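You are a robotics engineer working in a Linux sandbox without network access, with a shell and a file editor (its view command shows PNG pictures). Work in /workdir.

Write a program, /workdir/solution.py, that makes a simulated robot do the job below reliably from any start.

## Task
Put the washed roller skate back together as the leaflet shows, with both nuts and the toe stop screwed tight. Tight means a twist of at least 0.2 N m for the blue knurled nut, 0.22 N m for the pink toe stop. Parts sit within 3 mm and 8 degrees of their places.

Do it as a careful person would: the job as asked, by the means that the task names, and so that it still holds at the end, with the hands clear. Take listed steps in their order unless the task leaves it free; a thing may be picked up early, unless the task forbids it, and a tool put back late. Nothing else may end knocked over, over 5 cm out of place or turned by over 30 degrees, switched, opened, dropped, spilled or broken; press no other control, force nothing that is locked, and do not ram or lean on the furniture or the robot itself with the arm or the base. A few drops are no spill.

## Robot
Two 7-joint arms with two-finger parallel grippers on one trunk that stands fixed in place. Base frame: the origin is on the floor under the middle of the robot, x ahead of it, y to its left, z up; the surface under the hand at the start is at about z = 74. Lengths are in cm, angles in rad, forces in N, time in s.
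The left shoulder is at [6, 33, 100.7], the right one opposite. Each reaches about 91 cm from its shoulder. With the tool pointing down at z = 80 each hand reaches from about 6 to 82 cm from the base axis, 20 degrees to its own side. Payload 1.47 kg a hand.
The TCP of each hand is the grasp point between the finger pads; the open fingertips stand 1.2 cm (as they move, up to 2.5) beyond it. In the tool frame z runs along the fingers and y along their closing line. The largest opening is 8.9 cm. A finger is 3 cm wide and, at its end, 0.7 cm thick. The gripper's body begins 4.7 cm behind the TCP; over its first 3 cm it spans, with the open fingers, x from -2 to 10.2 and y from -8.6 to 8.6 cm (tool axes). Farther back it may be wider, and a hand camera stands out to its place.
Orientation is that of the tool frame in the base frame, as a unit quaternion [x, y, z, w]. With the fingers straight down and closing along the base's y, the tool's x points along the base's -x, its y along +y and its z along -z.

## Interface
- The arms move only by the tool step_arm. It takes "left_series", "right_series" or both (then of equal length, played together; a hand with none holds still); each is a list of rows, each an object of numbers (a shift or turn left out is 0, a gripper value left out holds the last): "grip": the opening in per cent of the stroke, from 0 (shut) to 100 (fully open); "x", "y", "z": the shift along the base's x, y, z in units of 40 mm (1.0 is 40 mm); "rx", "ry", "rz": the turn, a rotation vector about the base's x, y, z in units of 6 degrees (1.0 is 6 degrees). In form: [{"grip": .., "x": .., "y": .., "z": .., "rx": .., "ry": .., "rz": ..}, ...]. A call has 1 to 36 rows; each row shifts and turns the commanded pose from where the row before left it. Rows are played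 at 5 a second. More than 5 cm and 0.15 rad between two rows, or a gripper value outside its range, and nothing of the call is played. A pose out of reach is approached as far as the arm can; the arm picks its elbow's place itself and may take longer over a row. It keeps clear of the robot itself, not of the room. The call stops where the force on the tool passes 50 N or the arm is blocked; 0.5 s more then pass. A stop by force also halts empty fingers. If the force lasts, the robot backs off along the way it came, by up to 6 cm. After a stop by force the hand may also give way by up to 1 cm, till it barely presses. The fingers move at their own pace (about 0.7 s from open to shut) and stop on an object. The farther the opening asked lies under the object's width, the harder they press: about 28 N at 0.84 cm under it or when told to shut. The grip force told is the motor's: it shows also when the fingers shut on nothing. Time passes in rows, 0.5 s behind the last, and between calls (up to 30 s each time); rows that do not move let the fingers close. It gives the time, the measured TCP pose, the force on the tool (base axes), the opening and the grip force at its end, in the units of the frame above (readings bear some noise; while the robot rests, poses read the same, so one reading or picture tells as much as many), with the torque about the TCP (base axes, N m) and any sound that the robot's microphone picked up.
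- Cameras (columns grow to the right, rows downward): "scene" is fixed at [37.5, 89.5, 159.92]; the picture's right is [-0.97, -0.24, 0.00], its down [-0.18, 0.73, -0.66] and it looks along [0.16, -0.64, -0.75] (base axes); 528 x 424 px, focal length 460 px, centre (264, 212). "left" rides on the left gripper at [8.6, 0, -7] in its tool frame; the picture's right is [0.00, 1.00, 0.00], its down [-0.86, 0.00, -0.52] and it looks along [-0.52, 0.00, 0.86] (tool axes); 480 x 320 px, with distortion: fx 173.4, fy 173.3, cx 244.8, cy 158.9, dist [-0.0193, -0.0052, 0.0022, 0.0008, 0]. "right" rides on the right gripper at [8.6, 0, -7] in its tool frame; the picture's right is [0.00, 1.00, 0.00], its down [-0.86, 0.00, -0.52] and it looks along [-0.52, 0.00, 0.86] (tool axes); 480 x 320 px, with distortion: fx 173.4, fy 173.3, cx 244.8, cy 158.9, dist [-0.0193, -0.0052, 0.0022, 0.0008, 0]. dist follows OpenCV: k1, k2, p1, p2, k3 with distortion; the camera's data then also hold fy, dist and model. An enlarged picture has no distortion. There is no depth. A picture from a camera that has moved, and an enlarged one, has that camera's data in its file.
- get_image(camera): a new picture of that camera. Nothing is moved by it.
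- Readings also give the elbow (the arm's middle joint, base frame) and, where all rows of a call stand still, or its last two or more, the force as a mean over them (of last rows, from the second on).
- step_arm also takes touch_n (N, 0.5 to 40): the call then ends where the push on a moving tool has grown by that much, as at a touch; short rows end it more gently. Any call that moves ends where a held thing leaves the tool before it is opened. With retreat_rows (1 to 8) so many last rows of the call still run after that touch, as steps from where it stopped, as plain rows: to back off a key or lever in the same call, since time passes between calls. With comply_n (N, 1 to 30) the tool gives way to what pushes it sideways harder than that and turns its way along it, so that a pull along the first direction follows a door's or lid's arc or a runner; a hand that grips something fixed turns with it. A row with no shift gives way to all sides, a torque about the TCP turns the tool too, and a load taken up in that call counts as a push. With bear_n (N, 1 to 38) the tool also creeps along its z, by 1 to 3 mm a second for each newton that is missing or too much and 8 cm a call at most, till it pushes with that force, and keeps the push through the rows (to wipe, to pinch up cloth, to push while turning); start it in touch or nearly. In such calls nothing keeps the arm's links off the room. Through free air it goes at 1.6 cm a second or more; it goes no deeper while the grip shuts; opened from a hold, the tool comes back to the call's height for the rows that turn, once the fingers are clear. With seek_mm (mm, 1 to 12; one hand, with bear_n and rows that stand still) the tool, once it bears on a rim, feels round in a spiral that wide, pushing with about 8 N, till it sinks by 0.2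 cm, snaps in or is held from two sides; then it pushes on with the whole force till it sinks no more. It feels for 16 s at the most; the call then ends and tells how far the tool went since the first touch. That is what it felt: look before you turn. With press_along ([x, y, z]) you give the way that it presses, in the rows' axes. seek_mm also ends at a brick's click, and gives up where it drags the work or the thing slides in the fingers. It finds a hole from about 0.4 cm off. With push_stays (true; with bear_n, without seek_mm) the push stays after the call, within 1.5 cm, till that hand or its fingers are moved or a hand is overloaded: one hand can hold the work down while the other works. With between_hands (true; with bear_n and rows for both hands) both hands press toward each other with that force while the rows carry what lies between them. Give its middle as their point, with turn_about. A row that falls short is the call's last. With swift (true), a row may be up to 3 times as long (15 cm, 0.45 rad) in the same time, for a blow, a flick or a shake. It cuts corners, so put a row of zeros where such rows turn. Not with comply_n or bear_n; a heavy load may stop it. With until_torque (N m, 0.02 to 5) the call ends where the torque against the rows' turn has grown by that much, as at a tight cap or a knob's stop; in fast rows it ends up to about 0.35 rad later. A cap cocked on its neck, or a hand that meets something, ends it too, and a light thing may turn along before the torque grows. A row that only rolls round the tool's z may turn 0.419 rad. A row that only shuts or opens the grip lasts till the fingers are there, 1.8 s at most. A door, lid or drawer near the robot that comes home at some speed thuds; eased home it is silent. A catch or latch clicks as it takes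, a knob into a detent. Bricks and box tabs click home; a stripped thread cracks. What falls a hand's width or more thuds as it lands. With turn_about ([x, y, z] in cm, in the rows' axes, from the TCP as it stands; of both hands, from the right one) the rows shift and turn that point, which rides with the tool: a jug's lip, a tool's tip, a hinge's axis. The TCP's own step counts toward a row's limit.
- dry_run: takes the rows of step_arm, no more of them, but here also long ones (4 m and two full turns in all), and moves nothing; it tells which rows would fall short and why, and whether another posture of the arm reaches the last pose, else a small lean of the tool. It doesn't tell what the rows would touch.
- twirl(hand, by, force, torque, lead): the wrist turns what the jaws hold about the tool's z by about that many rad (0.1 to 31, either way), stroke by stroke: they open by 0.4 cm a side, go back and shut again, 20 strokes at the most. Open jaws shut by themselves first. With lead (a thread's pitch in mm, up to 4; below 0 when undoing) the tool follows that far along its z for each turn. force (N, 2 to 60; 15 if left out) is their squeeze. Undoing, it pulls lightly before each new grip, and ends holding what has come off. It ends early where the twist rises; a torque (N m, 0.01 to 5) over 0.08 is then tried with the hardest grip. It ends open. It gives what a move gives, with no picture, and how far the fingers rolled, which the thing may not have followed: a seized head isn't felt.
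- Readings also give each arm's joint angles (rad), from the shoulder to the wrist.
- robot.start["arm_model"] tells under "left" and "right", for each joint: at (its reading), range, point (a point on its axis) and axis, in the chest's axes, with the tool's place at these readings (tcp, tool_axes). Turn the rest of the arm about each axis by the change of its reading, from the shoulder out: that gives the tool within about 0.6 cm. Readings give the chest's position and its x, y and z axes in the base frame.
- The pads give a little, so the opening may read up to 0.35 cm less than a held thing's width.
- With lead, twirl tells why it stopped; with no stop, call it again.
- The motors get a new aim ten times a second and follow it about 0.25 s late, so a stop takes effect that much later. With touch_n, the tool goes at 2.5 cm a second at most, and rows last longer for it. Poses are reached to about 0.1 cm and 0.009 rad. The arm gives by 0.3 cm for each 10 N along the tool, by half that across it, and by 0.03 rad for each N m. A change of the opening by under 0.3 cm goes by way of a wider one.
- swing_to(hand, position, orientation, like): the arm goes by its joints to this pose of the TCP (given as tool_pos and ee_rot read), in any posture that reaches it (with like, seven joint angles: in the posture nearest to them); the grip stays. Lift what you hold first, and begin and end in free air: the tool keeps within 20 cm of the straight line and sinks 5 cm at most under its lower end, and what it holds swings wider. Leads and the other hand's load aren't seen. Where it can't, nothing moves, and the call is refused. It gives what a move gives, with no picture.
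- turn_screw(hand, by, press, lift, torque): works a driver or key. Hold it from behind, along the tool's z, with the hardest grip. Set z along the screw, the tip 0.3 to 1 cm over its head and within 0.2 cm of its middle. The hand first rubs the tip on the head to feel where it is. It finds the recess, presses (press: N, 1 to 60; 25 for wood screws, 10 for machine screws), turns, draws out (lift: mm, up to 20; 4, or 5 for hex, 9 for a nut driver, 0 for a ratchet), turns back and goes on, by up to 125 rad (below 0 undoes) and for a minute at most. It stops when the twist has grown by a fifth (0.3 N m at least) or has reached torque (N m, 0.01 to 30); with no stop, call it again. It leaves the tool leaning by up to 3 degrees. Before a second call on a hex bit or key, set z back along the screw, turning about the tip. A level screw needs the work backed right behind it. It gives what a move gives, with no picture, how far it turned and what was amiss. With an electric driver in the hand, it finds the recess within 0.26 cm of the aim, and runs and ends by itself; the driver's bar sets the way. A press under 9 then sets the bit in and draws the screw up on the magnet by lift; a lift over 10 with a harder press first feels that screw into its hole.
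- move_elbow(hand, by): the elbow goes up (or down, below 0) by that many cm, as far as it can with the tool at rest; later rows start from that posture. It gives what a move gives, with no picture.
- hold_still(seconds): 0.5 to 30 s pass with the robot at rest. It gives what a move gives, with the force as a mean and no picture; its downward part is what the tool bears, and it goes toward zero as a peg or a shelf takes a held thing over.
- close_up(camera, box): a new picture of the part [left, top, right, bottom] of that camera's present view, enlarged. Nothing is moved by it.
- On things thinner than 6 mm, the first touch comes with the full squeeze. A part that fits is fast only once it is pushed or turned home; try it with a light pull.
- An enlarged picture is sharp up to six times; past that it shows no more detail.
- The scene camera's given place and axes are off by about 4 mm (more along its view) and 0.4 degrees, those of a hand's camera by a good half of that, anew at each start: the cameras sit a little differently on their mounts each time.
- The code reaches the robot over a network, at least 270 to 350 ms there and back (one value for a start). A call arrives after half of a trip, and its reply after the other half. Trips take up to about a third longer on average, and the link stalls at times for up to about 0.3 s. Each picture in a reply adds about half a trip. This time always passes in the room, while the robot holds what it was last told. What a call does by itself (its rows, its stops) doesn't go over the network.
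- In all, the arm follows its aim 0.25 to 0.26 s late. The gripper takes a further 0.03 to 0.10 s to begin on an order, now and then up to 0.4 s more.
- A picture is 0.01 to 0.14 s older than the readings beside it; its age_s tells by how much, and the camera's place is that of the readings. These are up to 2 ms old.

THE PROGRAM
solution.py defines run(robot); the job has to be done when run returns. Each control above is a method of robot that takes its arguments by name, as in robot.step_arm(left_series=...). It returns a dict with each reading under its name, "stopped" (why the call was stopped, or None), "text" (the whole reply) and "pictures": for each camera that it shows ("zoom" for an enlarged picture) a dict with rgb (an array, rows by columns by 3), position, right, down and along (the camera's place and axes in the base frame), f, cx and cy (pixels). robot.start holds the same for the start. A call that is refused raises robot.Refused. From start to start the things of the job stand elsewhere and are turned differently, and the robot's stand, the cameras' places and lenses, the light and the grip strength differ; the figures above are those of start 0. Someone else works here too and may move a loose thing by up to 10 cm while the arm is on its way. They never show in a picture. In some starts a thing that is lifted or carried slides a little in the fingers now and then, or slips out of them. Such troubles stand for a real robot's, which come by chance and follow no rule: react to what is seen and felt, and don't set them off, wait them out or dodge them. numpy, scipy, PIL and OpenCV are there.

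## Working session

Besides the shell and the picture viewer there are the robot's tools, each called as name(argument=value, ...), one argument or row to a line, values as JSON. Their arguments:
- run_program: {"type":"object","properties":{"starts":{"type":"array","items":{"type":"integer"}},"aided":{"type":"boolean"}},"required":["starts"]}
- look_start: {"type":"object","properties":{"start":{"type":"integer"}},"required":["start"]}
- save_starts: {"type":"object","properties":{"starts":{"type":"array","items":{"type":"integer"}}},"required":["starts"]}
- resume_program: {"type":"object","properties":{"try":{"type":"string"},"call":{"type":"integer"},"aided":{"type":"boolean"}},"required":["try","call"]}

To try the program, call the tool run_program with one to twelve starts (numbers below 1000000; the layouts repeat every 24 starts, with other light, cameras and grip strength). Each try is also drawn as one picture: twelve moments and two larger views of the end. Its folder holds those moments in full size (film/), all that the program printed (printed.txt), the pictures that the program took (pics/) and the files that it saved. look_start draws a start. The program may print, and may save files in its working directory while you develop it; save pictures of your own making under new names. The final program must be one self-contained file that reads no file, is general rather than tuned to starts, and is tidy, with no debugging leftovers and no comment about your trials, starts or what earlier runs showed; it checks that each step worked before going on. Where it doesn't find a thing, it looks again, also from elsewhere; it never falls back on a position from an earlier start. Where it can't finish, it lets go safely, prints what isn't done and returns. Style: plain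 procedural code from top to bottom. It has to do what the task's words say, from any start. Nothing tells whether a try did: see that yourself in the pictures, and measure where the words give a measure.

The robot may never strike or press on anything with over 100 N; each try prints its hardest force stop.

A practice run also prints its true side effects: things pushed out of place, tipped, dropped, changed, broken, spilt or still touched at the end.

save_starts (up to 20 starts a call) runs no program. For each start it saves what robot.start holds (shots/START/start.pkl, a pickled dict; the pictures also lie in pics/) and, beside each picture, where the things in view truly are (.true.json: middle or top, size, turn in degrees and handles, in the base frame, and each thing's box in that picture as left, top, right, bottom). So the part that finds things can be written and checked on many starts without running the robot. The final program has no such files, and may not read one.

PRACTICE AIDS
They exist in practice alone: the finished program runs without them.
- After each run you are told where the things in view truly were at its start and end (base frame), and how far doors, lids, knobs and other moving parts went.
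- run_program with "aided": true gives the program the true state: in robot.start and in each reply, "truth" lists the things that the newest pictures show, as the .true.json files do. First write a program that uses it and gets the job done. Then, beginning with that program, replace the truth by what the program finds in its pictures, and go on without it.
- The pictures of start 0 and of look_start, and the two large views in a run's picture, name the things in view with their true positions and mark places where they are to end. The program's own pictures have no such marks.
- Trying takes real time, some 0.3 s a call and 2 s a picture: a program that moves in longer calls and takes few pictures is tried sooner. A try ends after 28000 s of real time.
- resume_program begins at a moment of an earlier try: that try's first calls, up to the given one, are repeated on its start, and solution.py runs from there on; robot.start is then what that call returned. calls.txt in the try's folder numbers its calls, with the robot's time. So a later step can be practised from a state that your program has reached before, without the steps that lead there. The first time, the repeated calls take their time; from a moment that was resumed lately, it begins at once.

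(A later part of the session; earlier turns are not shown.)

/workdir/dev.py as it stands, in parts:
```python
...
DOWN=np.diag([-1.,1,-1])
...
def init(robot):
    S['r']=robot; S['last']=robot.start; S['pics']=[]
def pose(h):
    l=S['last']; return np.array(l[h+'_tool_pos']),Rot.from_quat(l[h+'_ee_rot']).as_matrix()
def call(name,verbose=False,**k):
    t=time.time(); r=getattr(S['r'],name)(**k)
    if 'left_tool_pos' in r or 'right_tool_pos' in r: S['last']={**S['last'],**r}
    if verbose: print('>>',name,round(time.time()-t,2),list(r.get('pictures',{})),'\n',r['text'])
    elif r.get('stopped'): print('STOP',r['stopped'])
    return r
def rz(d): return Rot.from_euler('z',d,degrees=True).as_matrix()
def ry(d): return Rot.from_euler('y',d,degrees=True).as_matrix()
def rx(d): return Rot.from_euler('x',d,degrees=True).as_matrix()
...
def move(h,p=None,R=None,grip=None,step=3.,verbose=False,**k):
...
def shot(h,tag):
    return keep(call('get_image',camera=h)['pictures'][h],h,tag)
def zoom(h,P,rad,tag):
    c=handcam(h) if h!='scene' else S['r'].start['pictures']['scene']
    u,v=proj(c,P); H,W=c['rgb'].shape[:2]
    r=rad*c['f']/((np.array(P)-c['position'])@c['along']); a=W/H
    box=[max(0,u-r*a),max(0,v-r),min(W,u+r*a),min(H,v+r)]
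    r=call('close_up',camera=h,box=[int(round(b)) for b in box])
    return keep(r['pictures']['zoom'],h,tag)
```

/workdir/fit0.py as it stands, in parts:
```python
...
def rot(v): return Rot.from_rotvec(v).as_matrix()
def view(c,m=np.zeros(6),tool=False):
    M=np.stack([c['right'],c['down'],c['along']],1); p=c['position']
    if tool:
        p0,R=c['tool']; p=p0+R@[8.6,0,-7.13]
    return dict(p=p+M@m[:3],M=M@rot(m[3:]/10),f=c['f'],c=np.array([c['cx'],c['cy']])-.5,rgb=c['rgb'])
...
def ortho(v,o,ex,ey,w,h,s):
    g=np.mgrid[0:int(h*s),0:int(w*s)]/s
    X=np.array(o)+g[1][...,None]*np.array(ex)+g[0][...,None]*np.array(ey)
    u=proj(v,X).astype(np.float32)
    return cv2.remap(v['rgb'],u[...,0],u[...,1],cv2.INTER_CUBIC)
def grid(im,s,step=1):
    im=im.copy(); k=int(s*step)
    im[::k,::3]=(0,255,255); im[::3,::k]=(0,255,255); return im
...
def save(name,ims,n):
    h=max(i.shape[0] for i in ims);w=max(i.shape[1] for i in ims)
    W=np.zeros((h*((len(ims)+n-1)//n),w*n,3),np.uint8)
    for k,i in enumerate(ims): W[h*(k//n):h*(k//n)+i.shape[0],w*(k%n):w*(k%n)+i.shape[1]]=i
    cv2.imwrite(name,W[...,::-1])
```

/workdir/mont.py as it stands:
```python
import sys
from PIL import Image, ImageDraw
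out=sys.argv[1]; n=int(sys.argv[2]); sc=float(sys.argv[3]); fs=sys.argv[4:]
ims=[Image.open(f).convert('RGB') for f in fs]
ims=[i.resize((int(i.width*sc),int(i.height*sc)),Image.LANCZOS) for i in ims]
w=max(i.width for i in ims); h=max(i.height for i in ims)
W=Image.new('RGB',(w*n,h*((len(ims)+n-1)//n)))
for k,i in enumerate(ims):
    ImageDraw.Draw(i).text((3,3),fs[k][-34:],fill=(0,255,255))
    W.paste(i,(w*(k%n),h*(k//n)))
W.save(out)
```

View /workdir/v/a.png

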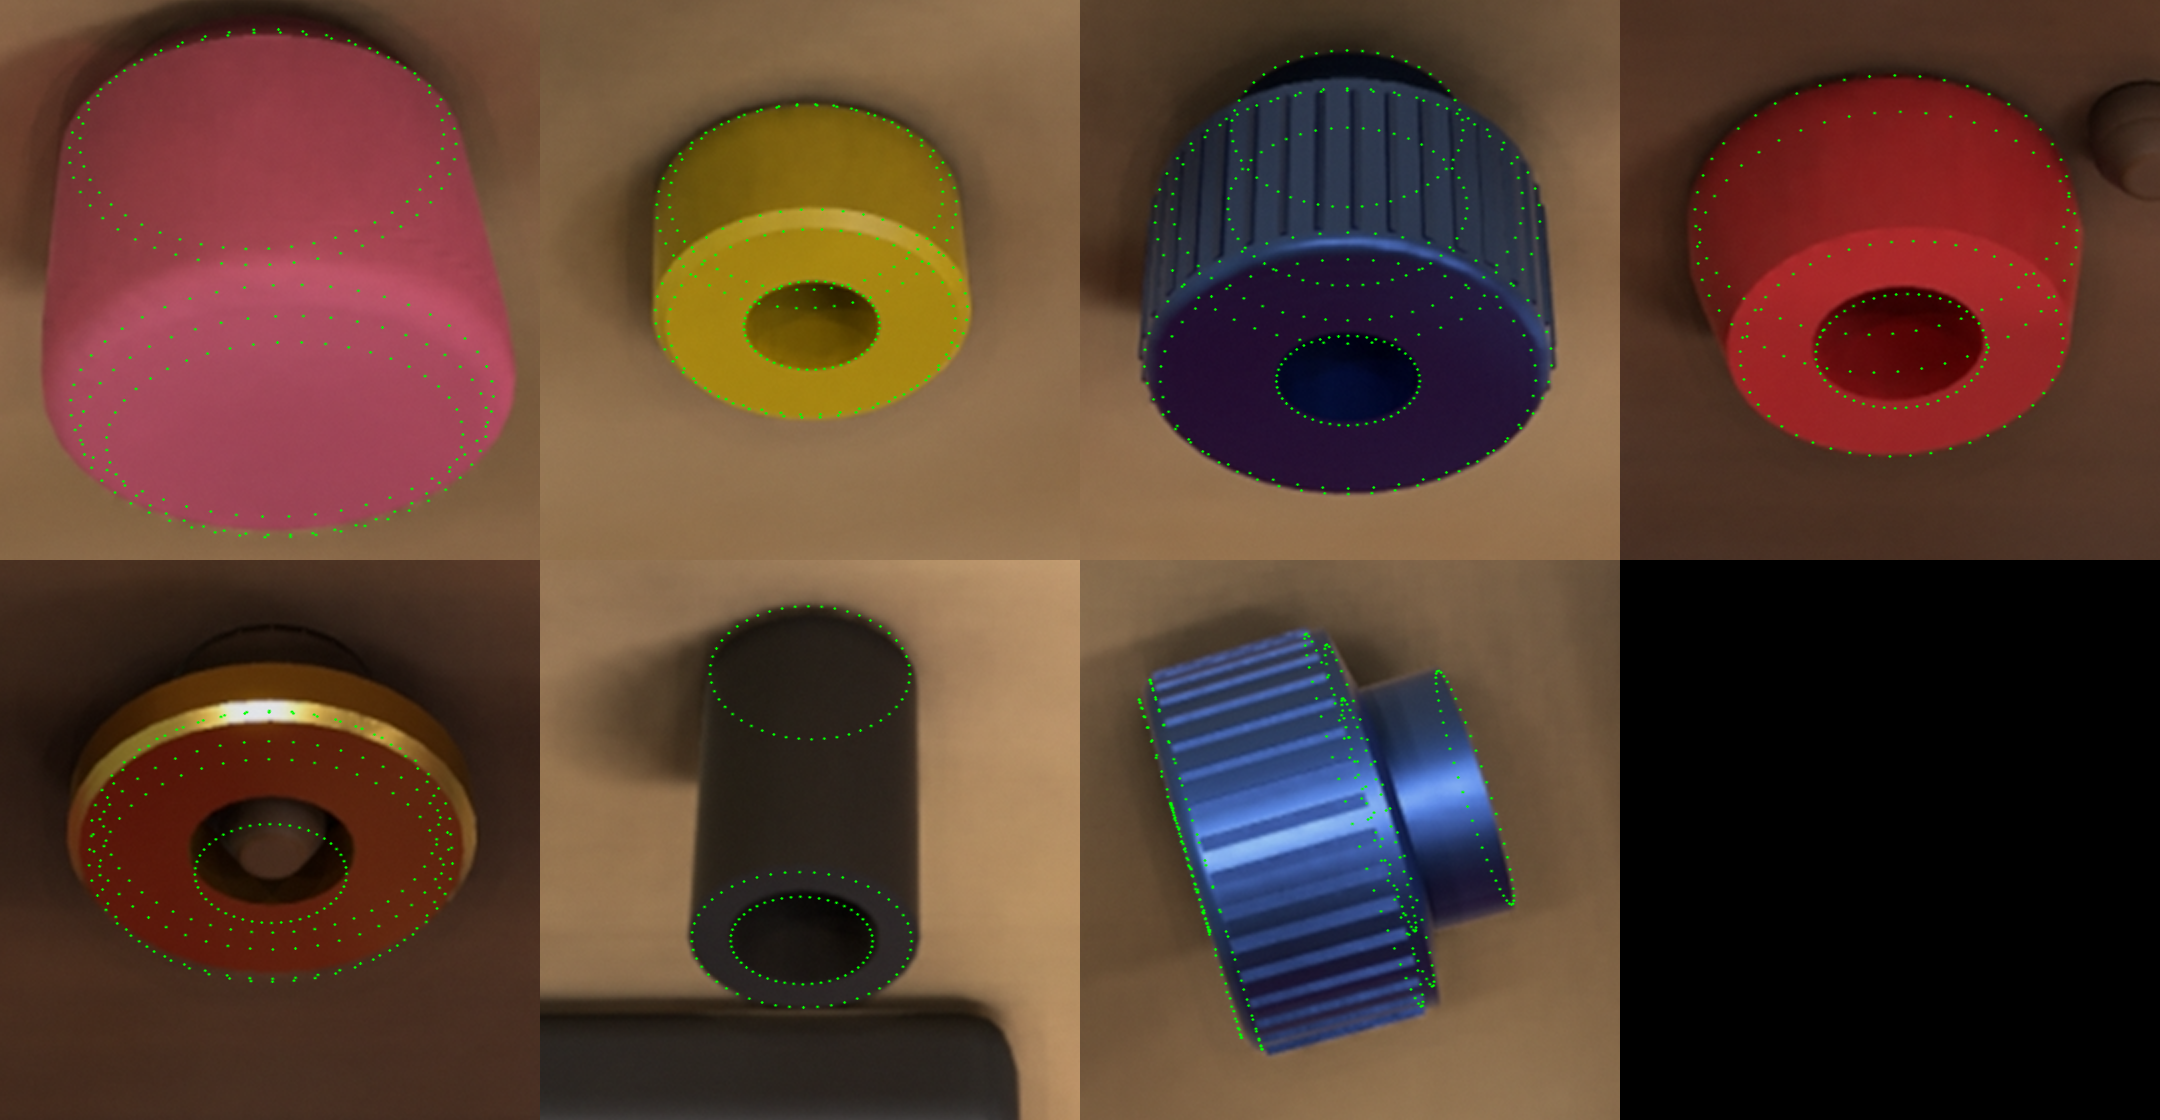

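```bash
cd /workdir
cat > solution.py <<'E'
import sys; sys.path.insert(0,'/workdir')
from dev import *
def tr(r):
    print([ (t['centre'],t['yaw'],t['tilt']) for t in r['truth'] if 'wheeled' in t['name'] and t['centre'][1]>50])
def run(robot):
    init(robot)
    h='left'
    move(h,[50,40,105],rz(100)@DOWN)
    call('swing_to',hand=h,position=[72,36,100],orientation=Rot.from_matrix(rz(180)@DOWN).as_quat().tolist(),like=[0,0.8,0,.8,0,1.4,0])
    r=move(h,[72,36,85],grip=35); pickle.dump(r['left_joint angles'],open('q.pkl','wb'))
    move('right',[45,-10,115],rz(-150)@DOWN)
    move('right',[55,2,110],rz(-115)@ry(55)@DOWN)
    shot('right','arm')
    zoom('scene',[55,36,100],22,'arm')
    move('right',[50,-5,112],rz(-150)@DOWN)
    move('right',[58,-5,104],rz(-270)@DOWN)
    move('right',[58,2,103],rz(-270)@ry(-35)@DOWN)
    shot('right','arm');zoom('right',[58,36,98],17,'arm')
    move('right',[50,-20,112],rz(-200)@DOWN)
    move(h,[60,50,100])
    o=np.array([56.087,57.708,75.105])-[.03,-.09,.13]; T=rz(10.26)@rx(2.3)@ry(-19.1)
    ax=o+T@[2.32,0,1.46]
    R=T@ry(-15)@rz(90)@DOWN
    move(h,ax-R[:,2]*8,R,grip=45)
    move(h,ax-R[:,2]*1.7,R,touch_n=4)
    r=move(h,grip=0); tr(r)
    zoom(h,ax,6,'truck')
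    r=move(h,pose(h)[0]+[0,0,8]); tr(r)
    r=call('hold_still',seconds=1); print(r['left_mean force'],r['left_wrist_torque'])
    zoom(h,pose(h)[0]+pose(h)[1][:,2]*1.7,6,'truck')
    r=move(h,None,rz(10)@ry(-15)@rz(90)@DOWN); tr(r)
    shot(h,'truck')
    zoom('scene',pose(h)[0]+[0,0,-2],8,'truck')
E
```

```text
(no output)
```

run_program(
  starts=[1],
  aided=true,
)

```text
start 1: the program ran to its end; ended at 48 s after 24 calls; force stops 0; side effects: skate truck0 is still touched; picture: runs/007_start1/film.png
truly, at the start (base frame, cm): brass washer middle [43.4, 0.0, 76.0], turned -90.0 degrees; brass washer middle [43.3, -6.2, 76.0], turned -90.0 degrees; brass washer middle [43.3, -12.4, 76.0], turned -90.0 degrees; brass washer middle [43.3, -18.6, 76.0], turned -90.0 degrees; brass washer middle [50.9, 0.0, 76.0], turned -90.0 degrees; pivot cup middle [77.7, -0.5, 74.9], turned 83.0 degrees; yellow barrel cushion middle [71.7, -2.2, 74.6], turned -152.0 degrees; red cone cushion middle [51.6, -7.8, 75.5], turned 100.0 degrees; wheeled truck middle [57.5, 58.0, 76.6], turned 10.0 degrees; pivot cup middle [49.6, 23.6, 74.9], turned 60.0 degrees; yellow barrel cushion middle [57.9, -30.1, 74.6], turned -51.0 degrees; red cone cushion middle [73.6, 13.4, 74.5], turned -64.0 degrees; wheeled truck middle [46.0, 39.8, 77.6], turned -129.0 degrees; blue knurled nut middle [73.3, -14.1, 74.9], turned 8.0 degrees; blue knurled nut middle [51.1, -24.4, 75.2], turned 0.0 degrees; pink toe stop middle [41.6, -38.5, 75.4], turned 180.0 degrees
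truly, at the end (base frame, cm): brass washer middle [43.4, 0.0, 76.0], turned -90.0 degrees; brass washer middle [43.3, -6.2, 76.0], turned -90.0 degrees; brass washer middle [43.3, -12.4, 76.0], turned -90.0 degrees; brass washer middle [43.3, -18.6, 76.0], turned -90.0 degrees; brass washer middle [50.9, 0.0, 76.0], turned -90.0 degrees; pivot cup middle [77.7, -0.5, 74.9], turned 83.0 degrees; yellow barrel cushion middle [71.7, -2.2, 74.6], turned -152.0 degrees; red cone cushion middle [51.6, -7.8, 75.5], turned 100.0 degrees; wheeled truck middle [56.9, 57.8, 84.5], turned 10.0 degrees; pivot cup middle [49.6, 23.6, 74.9], turned 60.0 degrees; yellow barrel cushion middle [57.9, -30.1, 74.6], turned -51.0 degrees; red cone cushion middle [73.6, 13.4, 74.5], turned -64.0 degrees; wheeled truck middle [46.0, 39.8, 77.6], turned -129.0 degrees; blue knurled nut middle [73.3, -14.1, 74.9], turned 8.0 degrees; blue knurled nut middle [51.1, -24.4, 75.2], turned 0.0 degrees; pink toe stop middle [41.6, -38.5, 75.4], turned 180.0 degrees
move left [ 50.  40. 105.] err [-0.02  0.01 -0.19] [0.001 0.002 0.005] q [0.588, -0.154, -0.693, 1.934, -0.101, 1.328, -1.464] F [0.9, -0.4, -0.5] w 8.89 0.1 t 3.4
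move left [72. 36. 85.] err [-0.15 -0.29  0.2 ] [ 0.    -0.    -0.004] q [-0.035, 0.768, -0.01, 1.262, 0.012, 1.11, -0.047] F [0.4, -0.5, 0.0] w 3.15 0.1 t 8.1
move right [ 45. -10. 115.] err [ 0.14  0.07 -0.03] [-0.002 -0.001 -0.004] q [0.684, -0.042, -0.145, 1.562, -0.009, 1.621, 0.019] F [-0.1, 0.0, 0.0] w 8.9 0.0 t 12.7
move right [ 55.   2. 110.] err [-0.1  -0.15  0.16] [-0.004 -0.002  0.009] q [0.838, -0.047, -0.314, 2.037, 1.065, 0.562, -1.395] F [0.1, -0.1, 0.8] w 8.9 0.1 t 15.4
move right [ 50.  -5. 112.] err [ 0.02  0.17 -0.05] [-0.004 -0.009 -0.006] q [0.759, 0.178, -0.216, 1.391, 0.03, 1.569, 0.028] F [-0.3, 0.2, -0.1] w 8.9 0.2 t 19.2
move right [ 58.  -5. 104.] err [-0.01  0.09 -0.12] [ 0.004 -0.007  0.003] q [0.873, 0.445, -0.522, 1.306, 0.218, 1.438, 1.936] F [0.1, -1.0, 1.1] w 8.9 0.1 t 23.0
move right [ 58.   2. 103.] err [ 0.18 -0.25  0.08] [-0.002  0.002  0.004] q [0.726, 0.335, -0.377, 1.588, 0.775, 1.122, 1.642] F [-0.5, 0.4, -0.4] w 8.9 0.0 t 25.0
move right [ 50. -20. 112.] err [ 0.01  0.   -0.28] [0.003 0.004 0.003] q [0.668, -0.054, -0.37, 1.665, -0.016, 1.529, 0.646] F [-0.3, 0.8, -0.6] w 8.9 0.1 t 28.9
move left [ 60.  50. 100.] err [ 0.15  0.56 -0.25] [ 0.008  0.002 -0.004] q [-0.248, 0.325, -0.079, 1.539, 0.024, 1.279, -0.332] F [1.1, 0.2, -0.3] w 3.15 0.1 t 31.3
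move left [53.393 56.958 83.731] err [ 0.017 -0.388 -0.091] [-0.004  0.003  0.001] q [-1.152, 0.298, 0.745, 2.454, 0.485, -0.129, -2.393] F [-0.4, 0.1, 0.2] w 4.06 0.1 t 35.1
move left [56.832 57.794 78.519] err [-0.102  0.116  0.001] [ 0.004 -0.     0.002] q [-0.949, 0.524, 0.552, 2.313, 0.44, -0.236, -2.403] F [0.2, 0.2, 0.1] w 4.06 0.0 t 39.2
move left [56.73 57.91 78.52] err [0.01 0.   0.01] [0. 0. 0.] q [-0.946, 0.522, 0.548, 2.311, 0.442, -0.234, -2.403] F [0.6, 0.7, -0.2] w 1.79 28.0 t 40.7
[([57.5, 58.0, 76.6], 10.0, 19)]
move left [56.74 57.91 86.53] err [-0.1   0.01  0.05] [0. 0. 0.] q [-0.927, 0.262, 0.513, 2.33, 0.454, -0.005, -2.327] F [0.4, 0.0, -2.1] w 1.76 28.1 t 42.8
[([57.4, 58.0, 84.5], 9.0, 23)]
[0.12, -0.21, -2.8] [0.03, 0.0, -0.01]
move left [56.65 57.93 86.56] err [0.11 0.   0.16] [ 0.    -0.    -0.002] q [-0.607, 0.288, 0.14, 2.065, 0.075, 0.543, -1.936] F [0.2, 1.1, -2.9] w 1.76 28.2 t 46.7
[([56.8, 57.8, 84.5], 10.0, 4)]
```

```bash
cd /workdir; cat > m5.py <<'E'
from fit0 import *
import re
d=pickle.load(open('shots/1/start.pkl','rb'))
def fk(h,q):
    m=d['arm_model'][h]; R=np.eye(3); t=np.array([0,0,100.7]); Ps=[];As=[]
    for i in range(7):
        a=np.array(m['axis'][i]);a/=np.linalg.norm(a);p=np.array(m['point'][i])
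        Ps.append(R@p+t);As.append(R@a)
        Ri=rot(a*(q[i]-m['at'][i])); t=t+R@(p-Ri@p); R=R@Ri
    return R@m['tcp']+t,R@np.array(m['tool_axes']).T,np.array(Ps),np.array(As)
for h in('left','right'): print(*fk(h,np.zeros(7)),sep='\n')
for run in ('005','007'):
  last={}
  for l in open(f'runs/{run}_start1/printed.txt'):
    m=re.match(r'move (\w+) .* q (\[.*?\])',l)
    if not m: continue
    h=m[1];q1=np.array(eval(m[2])); q=last.get(h,np.array(d[h+'_joint angles'])); last[h]=q1
    if abs(q1-q).max()<.5: continue
    p0,R0,_,_=fk(h,q);p1,R1,_,_=fk(h,q1); tw=np.r_[p1-p0,Rot.from_matrix(R1@R0.T).as_rotvec()]/100; q0=q
    for i in range(100):
        p,R,Ps,As=fk(h,q); J=np.c_[np.cross(As,p-Ps),As].T; q=q+np.linalg.pinv(J)@tw
    print(h,(q1-q0)[[0,2,4,6]],'err',(q-q1)[[0,2,4,6]])
P=pickle.load(open('runs/007_start1/pics.pkl','rb')); q=pickle.load(open('runs/007_start1/q.pkl','rb'))
p,R,Ps,As=fk('left',q); print(Ps,p)
ims=[]
for i in (2,1):
    c=P[i]
    if 'dist' in c: c['rgb']=cv2.undistort(c['rgb'],np.array([[c['f'],0,c['cx']],[0,c['f'],c['cy']],[0,0,1]]),c['dist'])
    im=grid(ortho(view(c),[25,35.3,125],[1,0,0],[0,0,-1],60,45,12),12,5)
    for X in [*Ps,p]: cv2.circle(im,(int((X[0]-25)*12),int((125-X[2])*12)),4,(0,0,255),-1)
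    ims.append(im)
save('v/a.png',ims,2)
save('v/b.png',[c['rgb'] for c in P[5:8]],3)
E
python3 m5.py
```

```text
[ -4.097  33.004 188.941]
[[-1.  0.  0.]
 [-0. -1.  0.]
 [ 0.  0.  1.]]
[[  6.     33.    100.7  ]
 [  6.     33.    100.7  ]
 [  5.998  33.005 130.002]
 [ 11.247  32.997 130.002]
 [  3.495  32.996 164.253]
 [  3.495  32.996 164.253]
 [ -4.101  33.002 173.961]]
[[ 0.  0. -1.]
 [-0.  1.  0.]
 [ 0.  0. -1.]
 [ 0.  1.  0.]
 [ 0.  0. -1.]
 [ 0.  1.  0.]
 [-0. -0. -1.]]
[ -4.114 -33.002 188.935]
[[-1. -0. -0.]
 [ 0. -1.  0.]
 [-0.  0.  1.]]
[[  6.    -33.    100.7  ]
 [  6.    -33.    100.7  ]
 [  5.998 -32.999 130.005]
 [ 11.242 -33.002 130.002]
 [  3.487 -32.994 164.257]
 [  3.487 -32.994 164.257]
 [ -4.112 -33.001 173.955]]
[[ 0.  0.  1.]
 [ 0.  1.  0.]
 [-0. -0.  1.]
 [ 0.  1. -0.]
 [-0.  0.  1.]
 [ 0.  1. -0.]
 [-0.  0.  1.]]
right [-0.331 -0.331 -0.285 -0.11 ] err [ 0.014 -0.008 -0.009  0.01 ]
right [-0.14  -0.184 -0.307  0.137] err [-0.009  0.011  0.009 -0.006]
right [ 0.083  0.203  0.242 -0.04 ] err [ 0.003 -0.002 -0.002  0.002]
right [ 0.377 -0.182  0.756 -0.386] err [-0.025  0.026 -0.016  0.013]
right [-0.252  0.368 -0.131 -0.056] err [ 0.13  -0.182  0.151 -0.084]
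right [ 0.176  0.094 -0.101  0.308] err [ 0.034 -0.034  0.008 -0.006]
right [-0.248 -0.085 -0.218  0.111] err [-0.029  0.019  0.011 -0.014]
left [-0.108 -0.315 -0.096 -0.254] err [ 0.026 -0.025 -0.017  0.013]
left [-0.017  0.117 -0.401  0.346] err [-0.044  0.036  0.015 -0.015]
left [-0.483  0.237  0.618 -0.489] err [-0.02   0.027 -0.021  0.011]
left [ 0.07  -0.11   0.096  0.646] err [ 0.006 -0.009  0.008 -0.005]
left [ 0.076 -0.112  0.133  0.779] err [-0.007  0.013 -0.013  0.006]
left [ 0.283 -0.27   0.096  0.555] err [-0.     0.001 -0.001  0.001]
left [-0.476  0.272 -0.011  0.272] err [ 0.01  -0.027  0.027 -0.01 ]
left [ 0.303 -0.279  0.197  1.345] err [-0.004  0.016 -0.018  0.007]
left [ 0.201 -0.21   0.115  1.381] err [ 0.    -0.002  0.003 -0.001]
left [-0.503 -0.292  0.067  0.965] err [ 0.032 -0.029 -0.01   0.006]
left [-0.623  0.683  0.113  1.417] err [ 0.409 -0.657  0.531 -0.264]
right [-0.321  0.192  0.12   2.475] err [ 0.05  -0.048 -0.002  0.001]
right [ 0.154 -0.169  1.074 -1.414] err [ 0.017 -0.014 -0.005  0.007]
right [-0.079  0.098 -1.035  1.423] err [ 0.009 -0.009 -0.009  0.004]
right [ 0.114 -0.306  0.188  1.908] err [-0.046  0.066 -0.031  0.017]
right [-0.147  0.145  0.557 -0.294] err [ 0.014 -0.018  0.005 -0.001]
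right [-0.058  0.007 -0.791 -0.996] err [ 0.032 -0.032 -0.003  0.003]
left [-0.904  0.824  0.461 -2.061] err [-0.027  0.003 -0.139  0.125]
left [ 0.32  -0.373 -0.379  0.391] err [-0.021  0.021 -0.015  0.011]
[[  6.     33.    100.7  ]
 [  6.     33.    100.7  ]
 [ 26.342  33.718 121.779]
 [ 30.114  33.894 118.132]
 [ 64.219  35.39  109.902]
 [ 64.219  35.39  109.902]
 [ 71.823  35.72  100.206]] [71.847 35.666 85.226]
```

View /workdir/v/a.png

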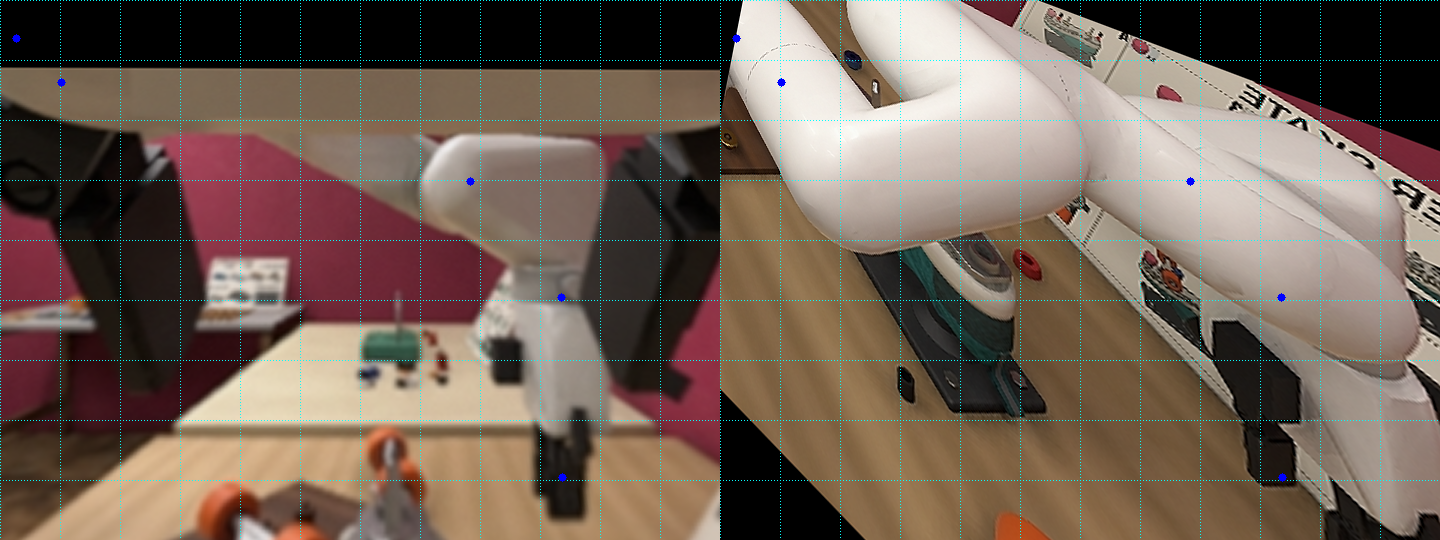

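View /workdir/v/b.png

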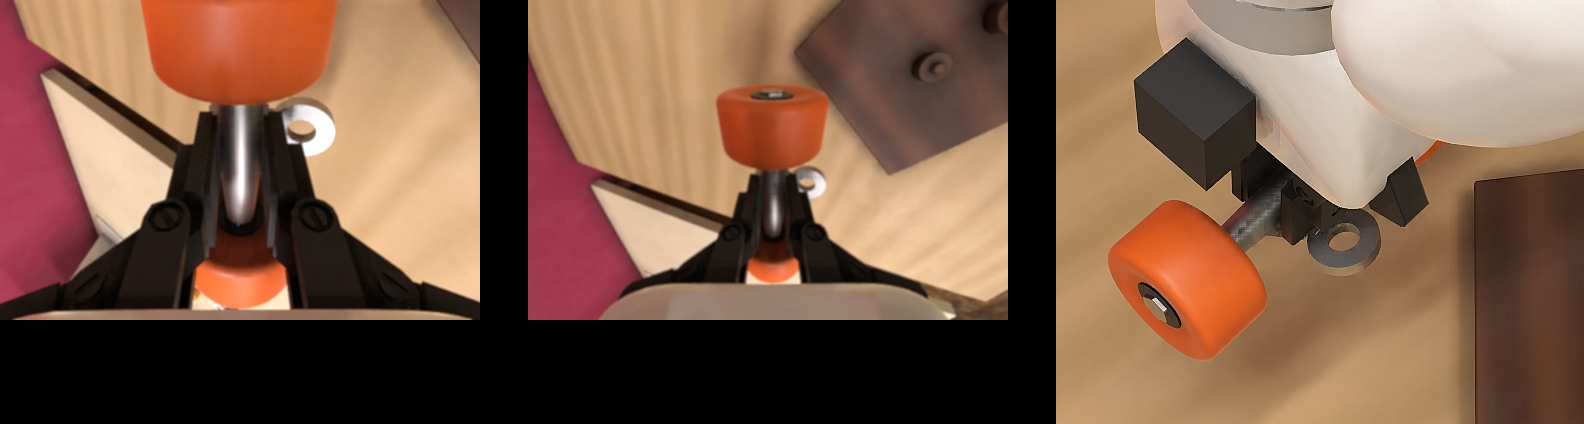

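```bash
cd /workdir
cat > solution.py <<'E'
import sys; sys.path.insert(0,'/workdir')
from dev import *
def tr(r,tag):
    t=[t for t in r['truth'] if 'wheeled' in t['name'] and t['centre'][1]>50][0]
    print('##',tag,t['centre'],t['yaw'],t['tilt'],r['left_gripper_width'],r['left_contact_force'],r['stopped']); return t
def run(robot):
    init(robot)
    h='left'
    move(h,[50,40,105],rz(100)@DOWN)
    r=move(h,[55,55,92],rz(100)@DOWN)
    for lean,off,dep in [(-15,1.9,.8),(-25,1.9,1.0),(-5,1.9,.8),(-15,1.9,1.4),(0,0,0.2),(0,0,1.2)]:
        t=tr(r,'rest')
        T=rz(t['yaw'])@rx(2.3)@ry(-19.1)
        ax=np.array(t['centre'])+T@[.5,0,.55]
        R=T@ry(lean)@rz(90)@DOWN; g=ax-R[:,0]*off
        move(h,g-R[:,2]*7,R,grip=45)
        r=move(h,g-R[:,2]*(2.5-dep),R,touch_n=4); tr(r,(lean,off,dep))
        r=move(h,grip=0); tr(r,'shut')
        p=pose(h)[0]
        r=move(h,p+[0,0,4]); tr(r,'lift')
        r=move(h,None,rz(10)@ry(lean)@rz(90)@DOWN); tr(r,'level')
        r=call('hold_still',seconds=3); tr(r,'wait')
        zoom(h,pose(h)[0]+pose(h)[1]@[2,0,2],6,'truck')
        move(h,None,R)
        r=move(h,p,R,touch_n=4); tr(r,'down')
        r=move(h,grip=45)
        r=move(h,g-R[:,2]*7,R)
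E
```

```text
(no output)
```

run_program(
  starts=[1],
  aided=true,
)

```text
start 1: the program ran to its end; ended at 129 s after 68 calls; force stops 0; side effects: none; picture: runs/008_start1/film.png
truly, at the start (base frame, cm): brass washer middle [43.4, 0.0, 76.0], turned -90.0 degrees; brass washer middle [43.3, -6.2, 76.0], turned -90.0 degrees; brass washer middle [43.3, -12.4, 76.0], turned -90.0 degrees; brass washer middle [43.3, -18.6, 76.0], turned -90.0 degrees; brass washer middle [50.9, 0.0, 76.0], turned -90.0 degrees; pivot cup middle [77.7, -0.5, 74.9], turned 83.0 degrees; yellow barrel cushion middle [71.7, -2.2, 74.6], turned -152.0 degrees; red cone cushion middle [51.6, -7.8, 75.5], turned 100.0 degrees; wheeled truck middle [57.5, 58.0, 76.6], turned 10.0 degrees; pivot cup middle [49.6, 23.6, 74.9], turned 60.0 degrees; yellow barrel cushion middle [57.9, -30.1, 74.6], turned -51.0 degrees; red cone cushion middle [73.6, 13.4, 74.5], turned -64.0 degrees; wheeled truck middle [46.0, 39.8, 77.6], turned -129.0 degrees; blue knurled nut middle [73.3, -14.1, 74.9], turned 8.0 degrees; blue knurled nut middle [51.1, -24.4, 75.2], turned 0.0 degrees; pink toe stop middle [41.6, -38.5, 75.4], turned 180.0 degrees
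truly, at the end (base frame, cm): brass washer middle [43.4, 0.0, 76.0], turned -90.0 degrees; brass washer middle [43.3, -6.2, 76.0], turned -90.0 degrees; brass washer middle [43.3, -12.4, 76.0], turned -90.0 degrees; brass washer middle [43.3, -18.6, 76.0], turned -90.0 degrees; brass washer middle [50.9, 0.0, 76.0], turned -90.0 degrees; yellow barrel cushion middle [71.7, -2.2, 74.6], turned -152.0 degrees; red cone cushion middle [51.6, -7.8, 75.5], turned 100.0 degrees; wheeled truck middle [60.0, 58.6, 76.6], turned -3.0 degrees; pivot cup middle [49.6, 23.6, 74.9], turned 60.0 degrees; yellow barrel cushion middle [57.9, -30.1, 74.6], turned -51.0 degrees; wheeled truck middle [46.0, 39.8, 77.6], turned -129.0 degrees; blue knurled nut middle [73.3, -14.1, 74.9], turned 8.0 degrees; blue knurled nut middle [51.1, -24.4, 75.2], turned 0.0 degrees; pink toe stop middle [41.6, -38.5, 75.4], turned 180.0 degrees; truck rest middle [46.7, 46.4, 75.6], turned -126.0 degrees; parts board middle [50.8, -9.3, 75.1], turned -90.0 degrees
2.189] F [-0.1, -0.8, -0.2] w 4.0 0.0 t 108.2
move left [57.307 58.172 83.892] err [-0.127  0.118  0.028] [ 0.001  0.008 -0.   ] q [-0.606, 0.339, 0.134, 2.117, 0.176, 0.384, -2.201] F [-1.6, 0.5, 0.3] w 4.0 0.1 t 109.4
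## rest [59.6, 58.5, 76.6] 0.0 19 4.0 [-1.6, 0.5, 0.3] None
move left [57.602 58.207 83.892] err [0.078 0.043 0.028] [-0.004  0.002 -0.004] q [-0.618, 0.353, 0.148, 2.098, 0.188, 0.391, -2.229] F [-0.2, -0.3, 0.0] w 4.0 0.2 t 110.4
move left [59.467 58.423 78.51 ] err [-0.007  0.207 -0.09 ] [ 0.002 -0.003 -0.002] q [-0.602, 0.517, 0.148, 2.04, 0.175, 0.274, -2.225] F [0.2, -0.5, -0.9] w 4.0 0.1 t 113.5
## (0, 0, 1.2) [59.6, 58.5, 76.6] 0.0 19 4.0 [0.2, -0.5, -0.9] None
move left [59.46 58.63 78.42] err [0.04 0.05 0.08] [-0.001 -0.007 -0.002] q [-0.607, 0.517, 0.154, 2.04, 0.18, 0.271, -2.231] F [0.2, -0.3, 2.0] w 2.07 27.5 t 114.9
## shut [59.5, 58.5, 76.6] 0.0 18 2.07 [0.2, -0.3, 2.0] None
move left [59.5  58.68 82.5 ] err [-0.07 -0.09 -0.18] [0.001 0.01  0.002] q [-0.6, 0.429, 0.145, 2.039, 0.164, 0.365, -2.203] F [0.1, 0.1, -2.8] w 1.47 27.7 t 116.3
## lift [60.0, 58.8, 79.1] 2.0 26 1.47 [0.1, 0.1, -2.8] None
move left [59.43 58.59 82.32] err [-0.02 -0.02  0.02] [ 0.005 -0.004  0.007] q [-0.435, 0.562, -0.014, 1.695, 0.007, 0.878, -1.841] F [-0.8, 0.5, -2.1] w 1.47 27.8 t 117.7
## level [58.9, 58.5, 79.1] 13.0 24 1.47 [-0.8, 0.5, -2.1] None
## wait [59.0, 58.4, 79.1] 13.0 24 1.47 [0.8, -0.1, -3.3] None
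move left [59.48 58.49 82.33] err [ 0.   -0.06  0.17] [ 0.002 -0.001 -0.002] q [-0.595, 0.424, 0.14, 2.037, 0.159, 0.374, -2.194] F [1.0, -0.5, -2.8] w 1.47 28.3 t 123.5
STOP stopped in row 2 (left hand): the force on the tool changed by as much as was asked; the commanded pose now lies on the row's line, as far along as the tool got
move left [59.5  58.68 78.5 ] err [-0.03 -0.12  1.28] [-0.001  0.002 -0.001] q [-0.602, 0.485, 0.148, 2.039, 0.159, 0.314, -2.204] F [-0.3, -0.1, -2.3] w 1.47 27.4 t 125.9
## down [59.9, 58.5, 76.9] 0.0 12 1.47 [-0.3, -0.1, -2.3] stopped in row 2 (left hand): the force on the tool changed by as much as was asked; the commanded pose now lies on the row's line, as far along as the tool got
move left [59.47 58.56 79.78] err [0.01 0.   0.02] [0. 0. 0.] q [-0.602, 0.485, 0.147, 2.037, 0.159, 0.314, -2.203] F [-0.5, -0.5, -0.1] w 4.06 0.0 t 127.1
move left [57.602 58.207 83.892] err [0.068 0.003 0.088] [-0.001  0.002 -0.001] q [-0.628, 0.349, 0.161, 2.101, 0.169, 0.387, -2.21] F [0.8, -0.2, -0.1] w 4.06 0.1 t 128.5
```

```bash
cd /workdir/runs/008*; grep '##' printed.txt | cut -c1-130;  python3 /workdir/mont.py /workdir/v/b.png 3 0.8 *truck.png
```

```text
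## rest [57.5, 58.0, 76.6] 10.0 19 8.89 [0.4, 0.1, 1.1] None
## (-15, 1.9, 0.8) [57.5, 58.3, 76.5] 11.0 19 4.03 [-0.6, 0.6, 0.4] None
## shut [57.5, 58.3, 76.6] 10.0 19 1.87 [1.9, -2.0, 2.6] None
## lift [57.9, 58.3, 80.0] 9.0 25 1.47 [0.2, 0.6, -4.0] None
## level [57.1, 58.1, 79.8] 10.0 6 1.47 [0.5, -1.0, -2.9] None
## wait [57.1, 58.1, 79.8] 10.0 6 1.47 [-0.5, 0.7, -2.4] None
## down [57.9, 58.4, 76.8] 9.0 24 1.47 [0.7, 0.1, -3.1] stopped in row 2 (left hand): the force on the tool changed by as much as 
## rest [57.9, 58.3, 76.6] 8.0 19 3.96 [0.8, 0.3, 0.2] None
## (-25, 1.9, 1.0) [58.2, 58.5, 76.5] 9.0 19 3.96 [-1.5, 0.7, 2.5] None
## shut [58.3, 58.5, 76.6] 7.0 20 1.81 [-0.7, -0.7, 2.4] None
## lift [58.6, 58.5, 80.3] 6.0 32 1.56 [-0.4, 0.3, -2.5] None
## level [57.7, 58.5, 79.9] 9.0 15 1.52 [0.3, 0.5, -2.7] None
## wait [57.7, 58.5, 79.9] 9.0 15 1.52 [-0.3, 0.1, -3.7] None
## down [58.5, 58.5, 77.1] 6.0 32 1.52 [-0.9, 0.0, -4.0] stopped in row 2 (left hand): the force on the tool changed by as much as
## rest [58.4, 58.6, 76.6] 6.0 19 3.94 [-0.6, 0.0, 1.0] None
## (-5, 1.9, 0.8) [58.4, 58.6, 76.6] 6.0 19 3.94 [-0.5, 0.2, 0.5] None
## shut [58.5, 58.6, 76.6] 4.0 19 1.54 [0.5, 0.4, 0.4] None
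## lift [58.5, 58.7, 80.4] 4.0 18 1.54 [0.9, -0.5, -3.3] None
## level [58.0, 58.4, 80.3] 9.0 6 1.48 [0.3, 0.7, -2.9] None
## wait [58.0, 58.4, 80.3] 9.0 6 1.48 [-0.3, -0.1, -3.2] None
## down [58.7, 58.5, 76.6] 4.0 18 1.48 [0.3, -0.5, -1.6] None
## rest [58.7, 58.5, 76.6] 4.0 19 3.96 [-0.3, 0.1, -0.2] None
## (-15, 1.9, 1.4) [58.8, 58.5, 76.5] 4.0 19 3.96 [-1.7, 0.5, 2.3] None
## shut [59.0, 58.5, 76.6] 3.0 19 1.89 [0.8, -1.4, 1.4] None
## lift [59.4, 58.7, 80.0] 2.0 24 1.52 [-0.3, 0.9, -3.0] None
## level [58.7, 58.5, 79.7] 9.0 7 1.52 [1.3, -0.4, -2.4] None
## wait [58.7, 58.5, 79.7] 9.0 7 1.52 [-0.6, 0.2, -3.1] None
## down [59.3, 58.6, 76.8] 3.0 22 1.52 [-0.3, -0.8, -3.4] stopped in row 2 (left hand): the force on the tool changed by as much a
## rest [59.3, 58.5, 76.6] 1.0 19 3.99 [0.5, -0.2, -0.4] None
## (0, 0, 0.2) [59.3, 58.5, 76.6] 1.0 19 3.99 [1.6, -0.8, 0.0] None
## shut [59.6, 58.6, 76.6] 1.0 19 0.03 [-2.2, -1.8, 6.9] None
## lift [59.6, 58.5, 76.6] 0.0 19 0.03 [0.2, 0.8, 0.0] None
## level [59.6, 58.5, 76.6] 0.0 19 0.03 [0.9, -0.8, 0.3] None
## wait [59.6, 58.5, 76.6] 0.0 19 0.03 [-0.3, -0.1, -0.6] None
## down [59.6, 58.5, 76.6] 0.0 19 0.03 [0.3, 0.2, -0.6] None
## rest [59.6, 58.5, 76.6] 0.0 19 4.0 [-1.6, 0.5, 0.3] None
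## (0, 0, 1.2) [59.6, 58.5, 76.6] 0.0 19 4.0 [0.2, -0.5, -0.9] None
## shut [59.5, 58.5, 76.6] 0.0 18 2.07 [0.2, -0.3, 2.0] None
## lift [60.0, 58.8, 79.1] 2.0 26 1.47 [0.1, 0.1, -2.8] None
## level [58.9, 58.5, 79.1] 13.0 24 1.47 [-0.8, 0.5, -2.1] None
## wait [59.0, 58.4, 79.1] 13.0 24 1.47 [0.8, -0.1, -3.3] None
## down [59.9, 58.5, 76.9] 0.0 12 1.47 [-0.3, -0.1, -2.3] stopped in row 2 (left hand): the force on the tool changed by as much a
```

View /workdir/v/b.png

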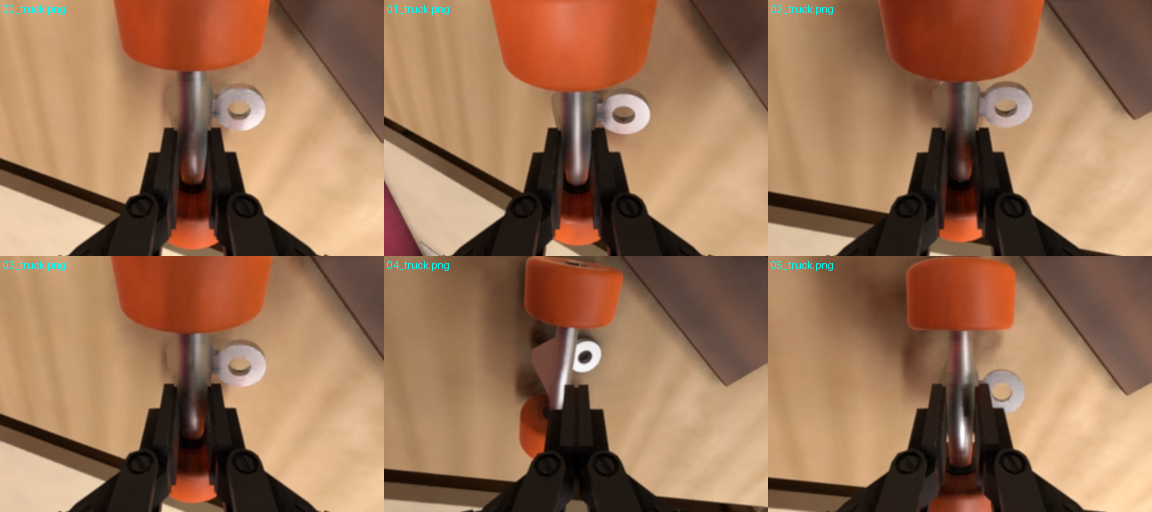

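```bash
cd /workdir; cat > solution.py <<'E'
import sys; sys.path.insert(0,'/workdir')
import dev
from dev import *
dev.print=lambda *a:None
def tr(r,tag):
    t=[t for t in r['truth'] if 'wheeled' in t['name'] and t['centre'][1]>50][0]
    print('##',tag,t['centre'],t['yaw'],t['tilt'],r['left_gripper_width'],r['left_grip_force'],r['left_contact_force'],bool(r['stopped'])); return t
def run(robot):
    init(robot)
    h='left'
    move(h,[50,40,105],rz(100)@DOWN)
    r=move(h,[55,55,92],rz(100)@DOWN)
    for yaw,lean,dep,op in [(90,19,1.0,85),(180,19,-0.95,50),(180,0,-0.85,50)]:
        t=tr(r,'rest')
        T=rz(t['yaw'])@rx(2.3)@ry(-19.1)
        g=np.array(t['centre'])+T@[.5,5.33,.55]
        R=T@ry(lean)@rz(yaw)@DOWN
        move(h,g-R[:,2]*9,R,grip=op)
        r=move(h,g-R[:,2]*((2.5 if yaw>90 else 2.2)-dep),R,touch_n=4); tr(r,(yaw,lean,dep))
        r=move(h,grip=0); tr(r,'shut')
        p=pose(h)[0]
        r=move(h,p+[0,0,4]); tr(r,'lift')
        r=move(h,None,rz(10)@ry(lean)@rz(yaw)@DOWN); tr(r,'level')
        r=move(h,p+[0,0,24],step=4.5);r=move(h,p+[0,0,4],step=4.5)
        r=call('hold_still',seconds=10); tr(r,'wait')
        shot(h,'truck')
        for f in (4,8):
            r=move(h,p-[0,0,1],touch_n=f,step=.15); tr(r,'press')
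            r=move(h,p+[0,0,4]); tr(r,'lift')
        move(h,None,R)
        r=move(h,p,R,touch_n=4); tr(r,'down')
        r=move(h,grip=op)
        r=move(h,g-R[:,2]*9,R)
E
```

```text
(no output)
```

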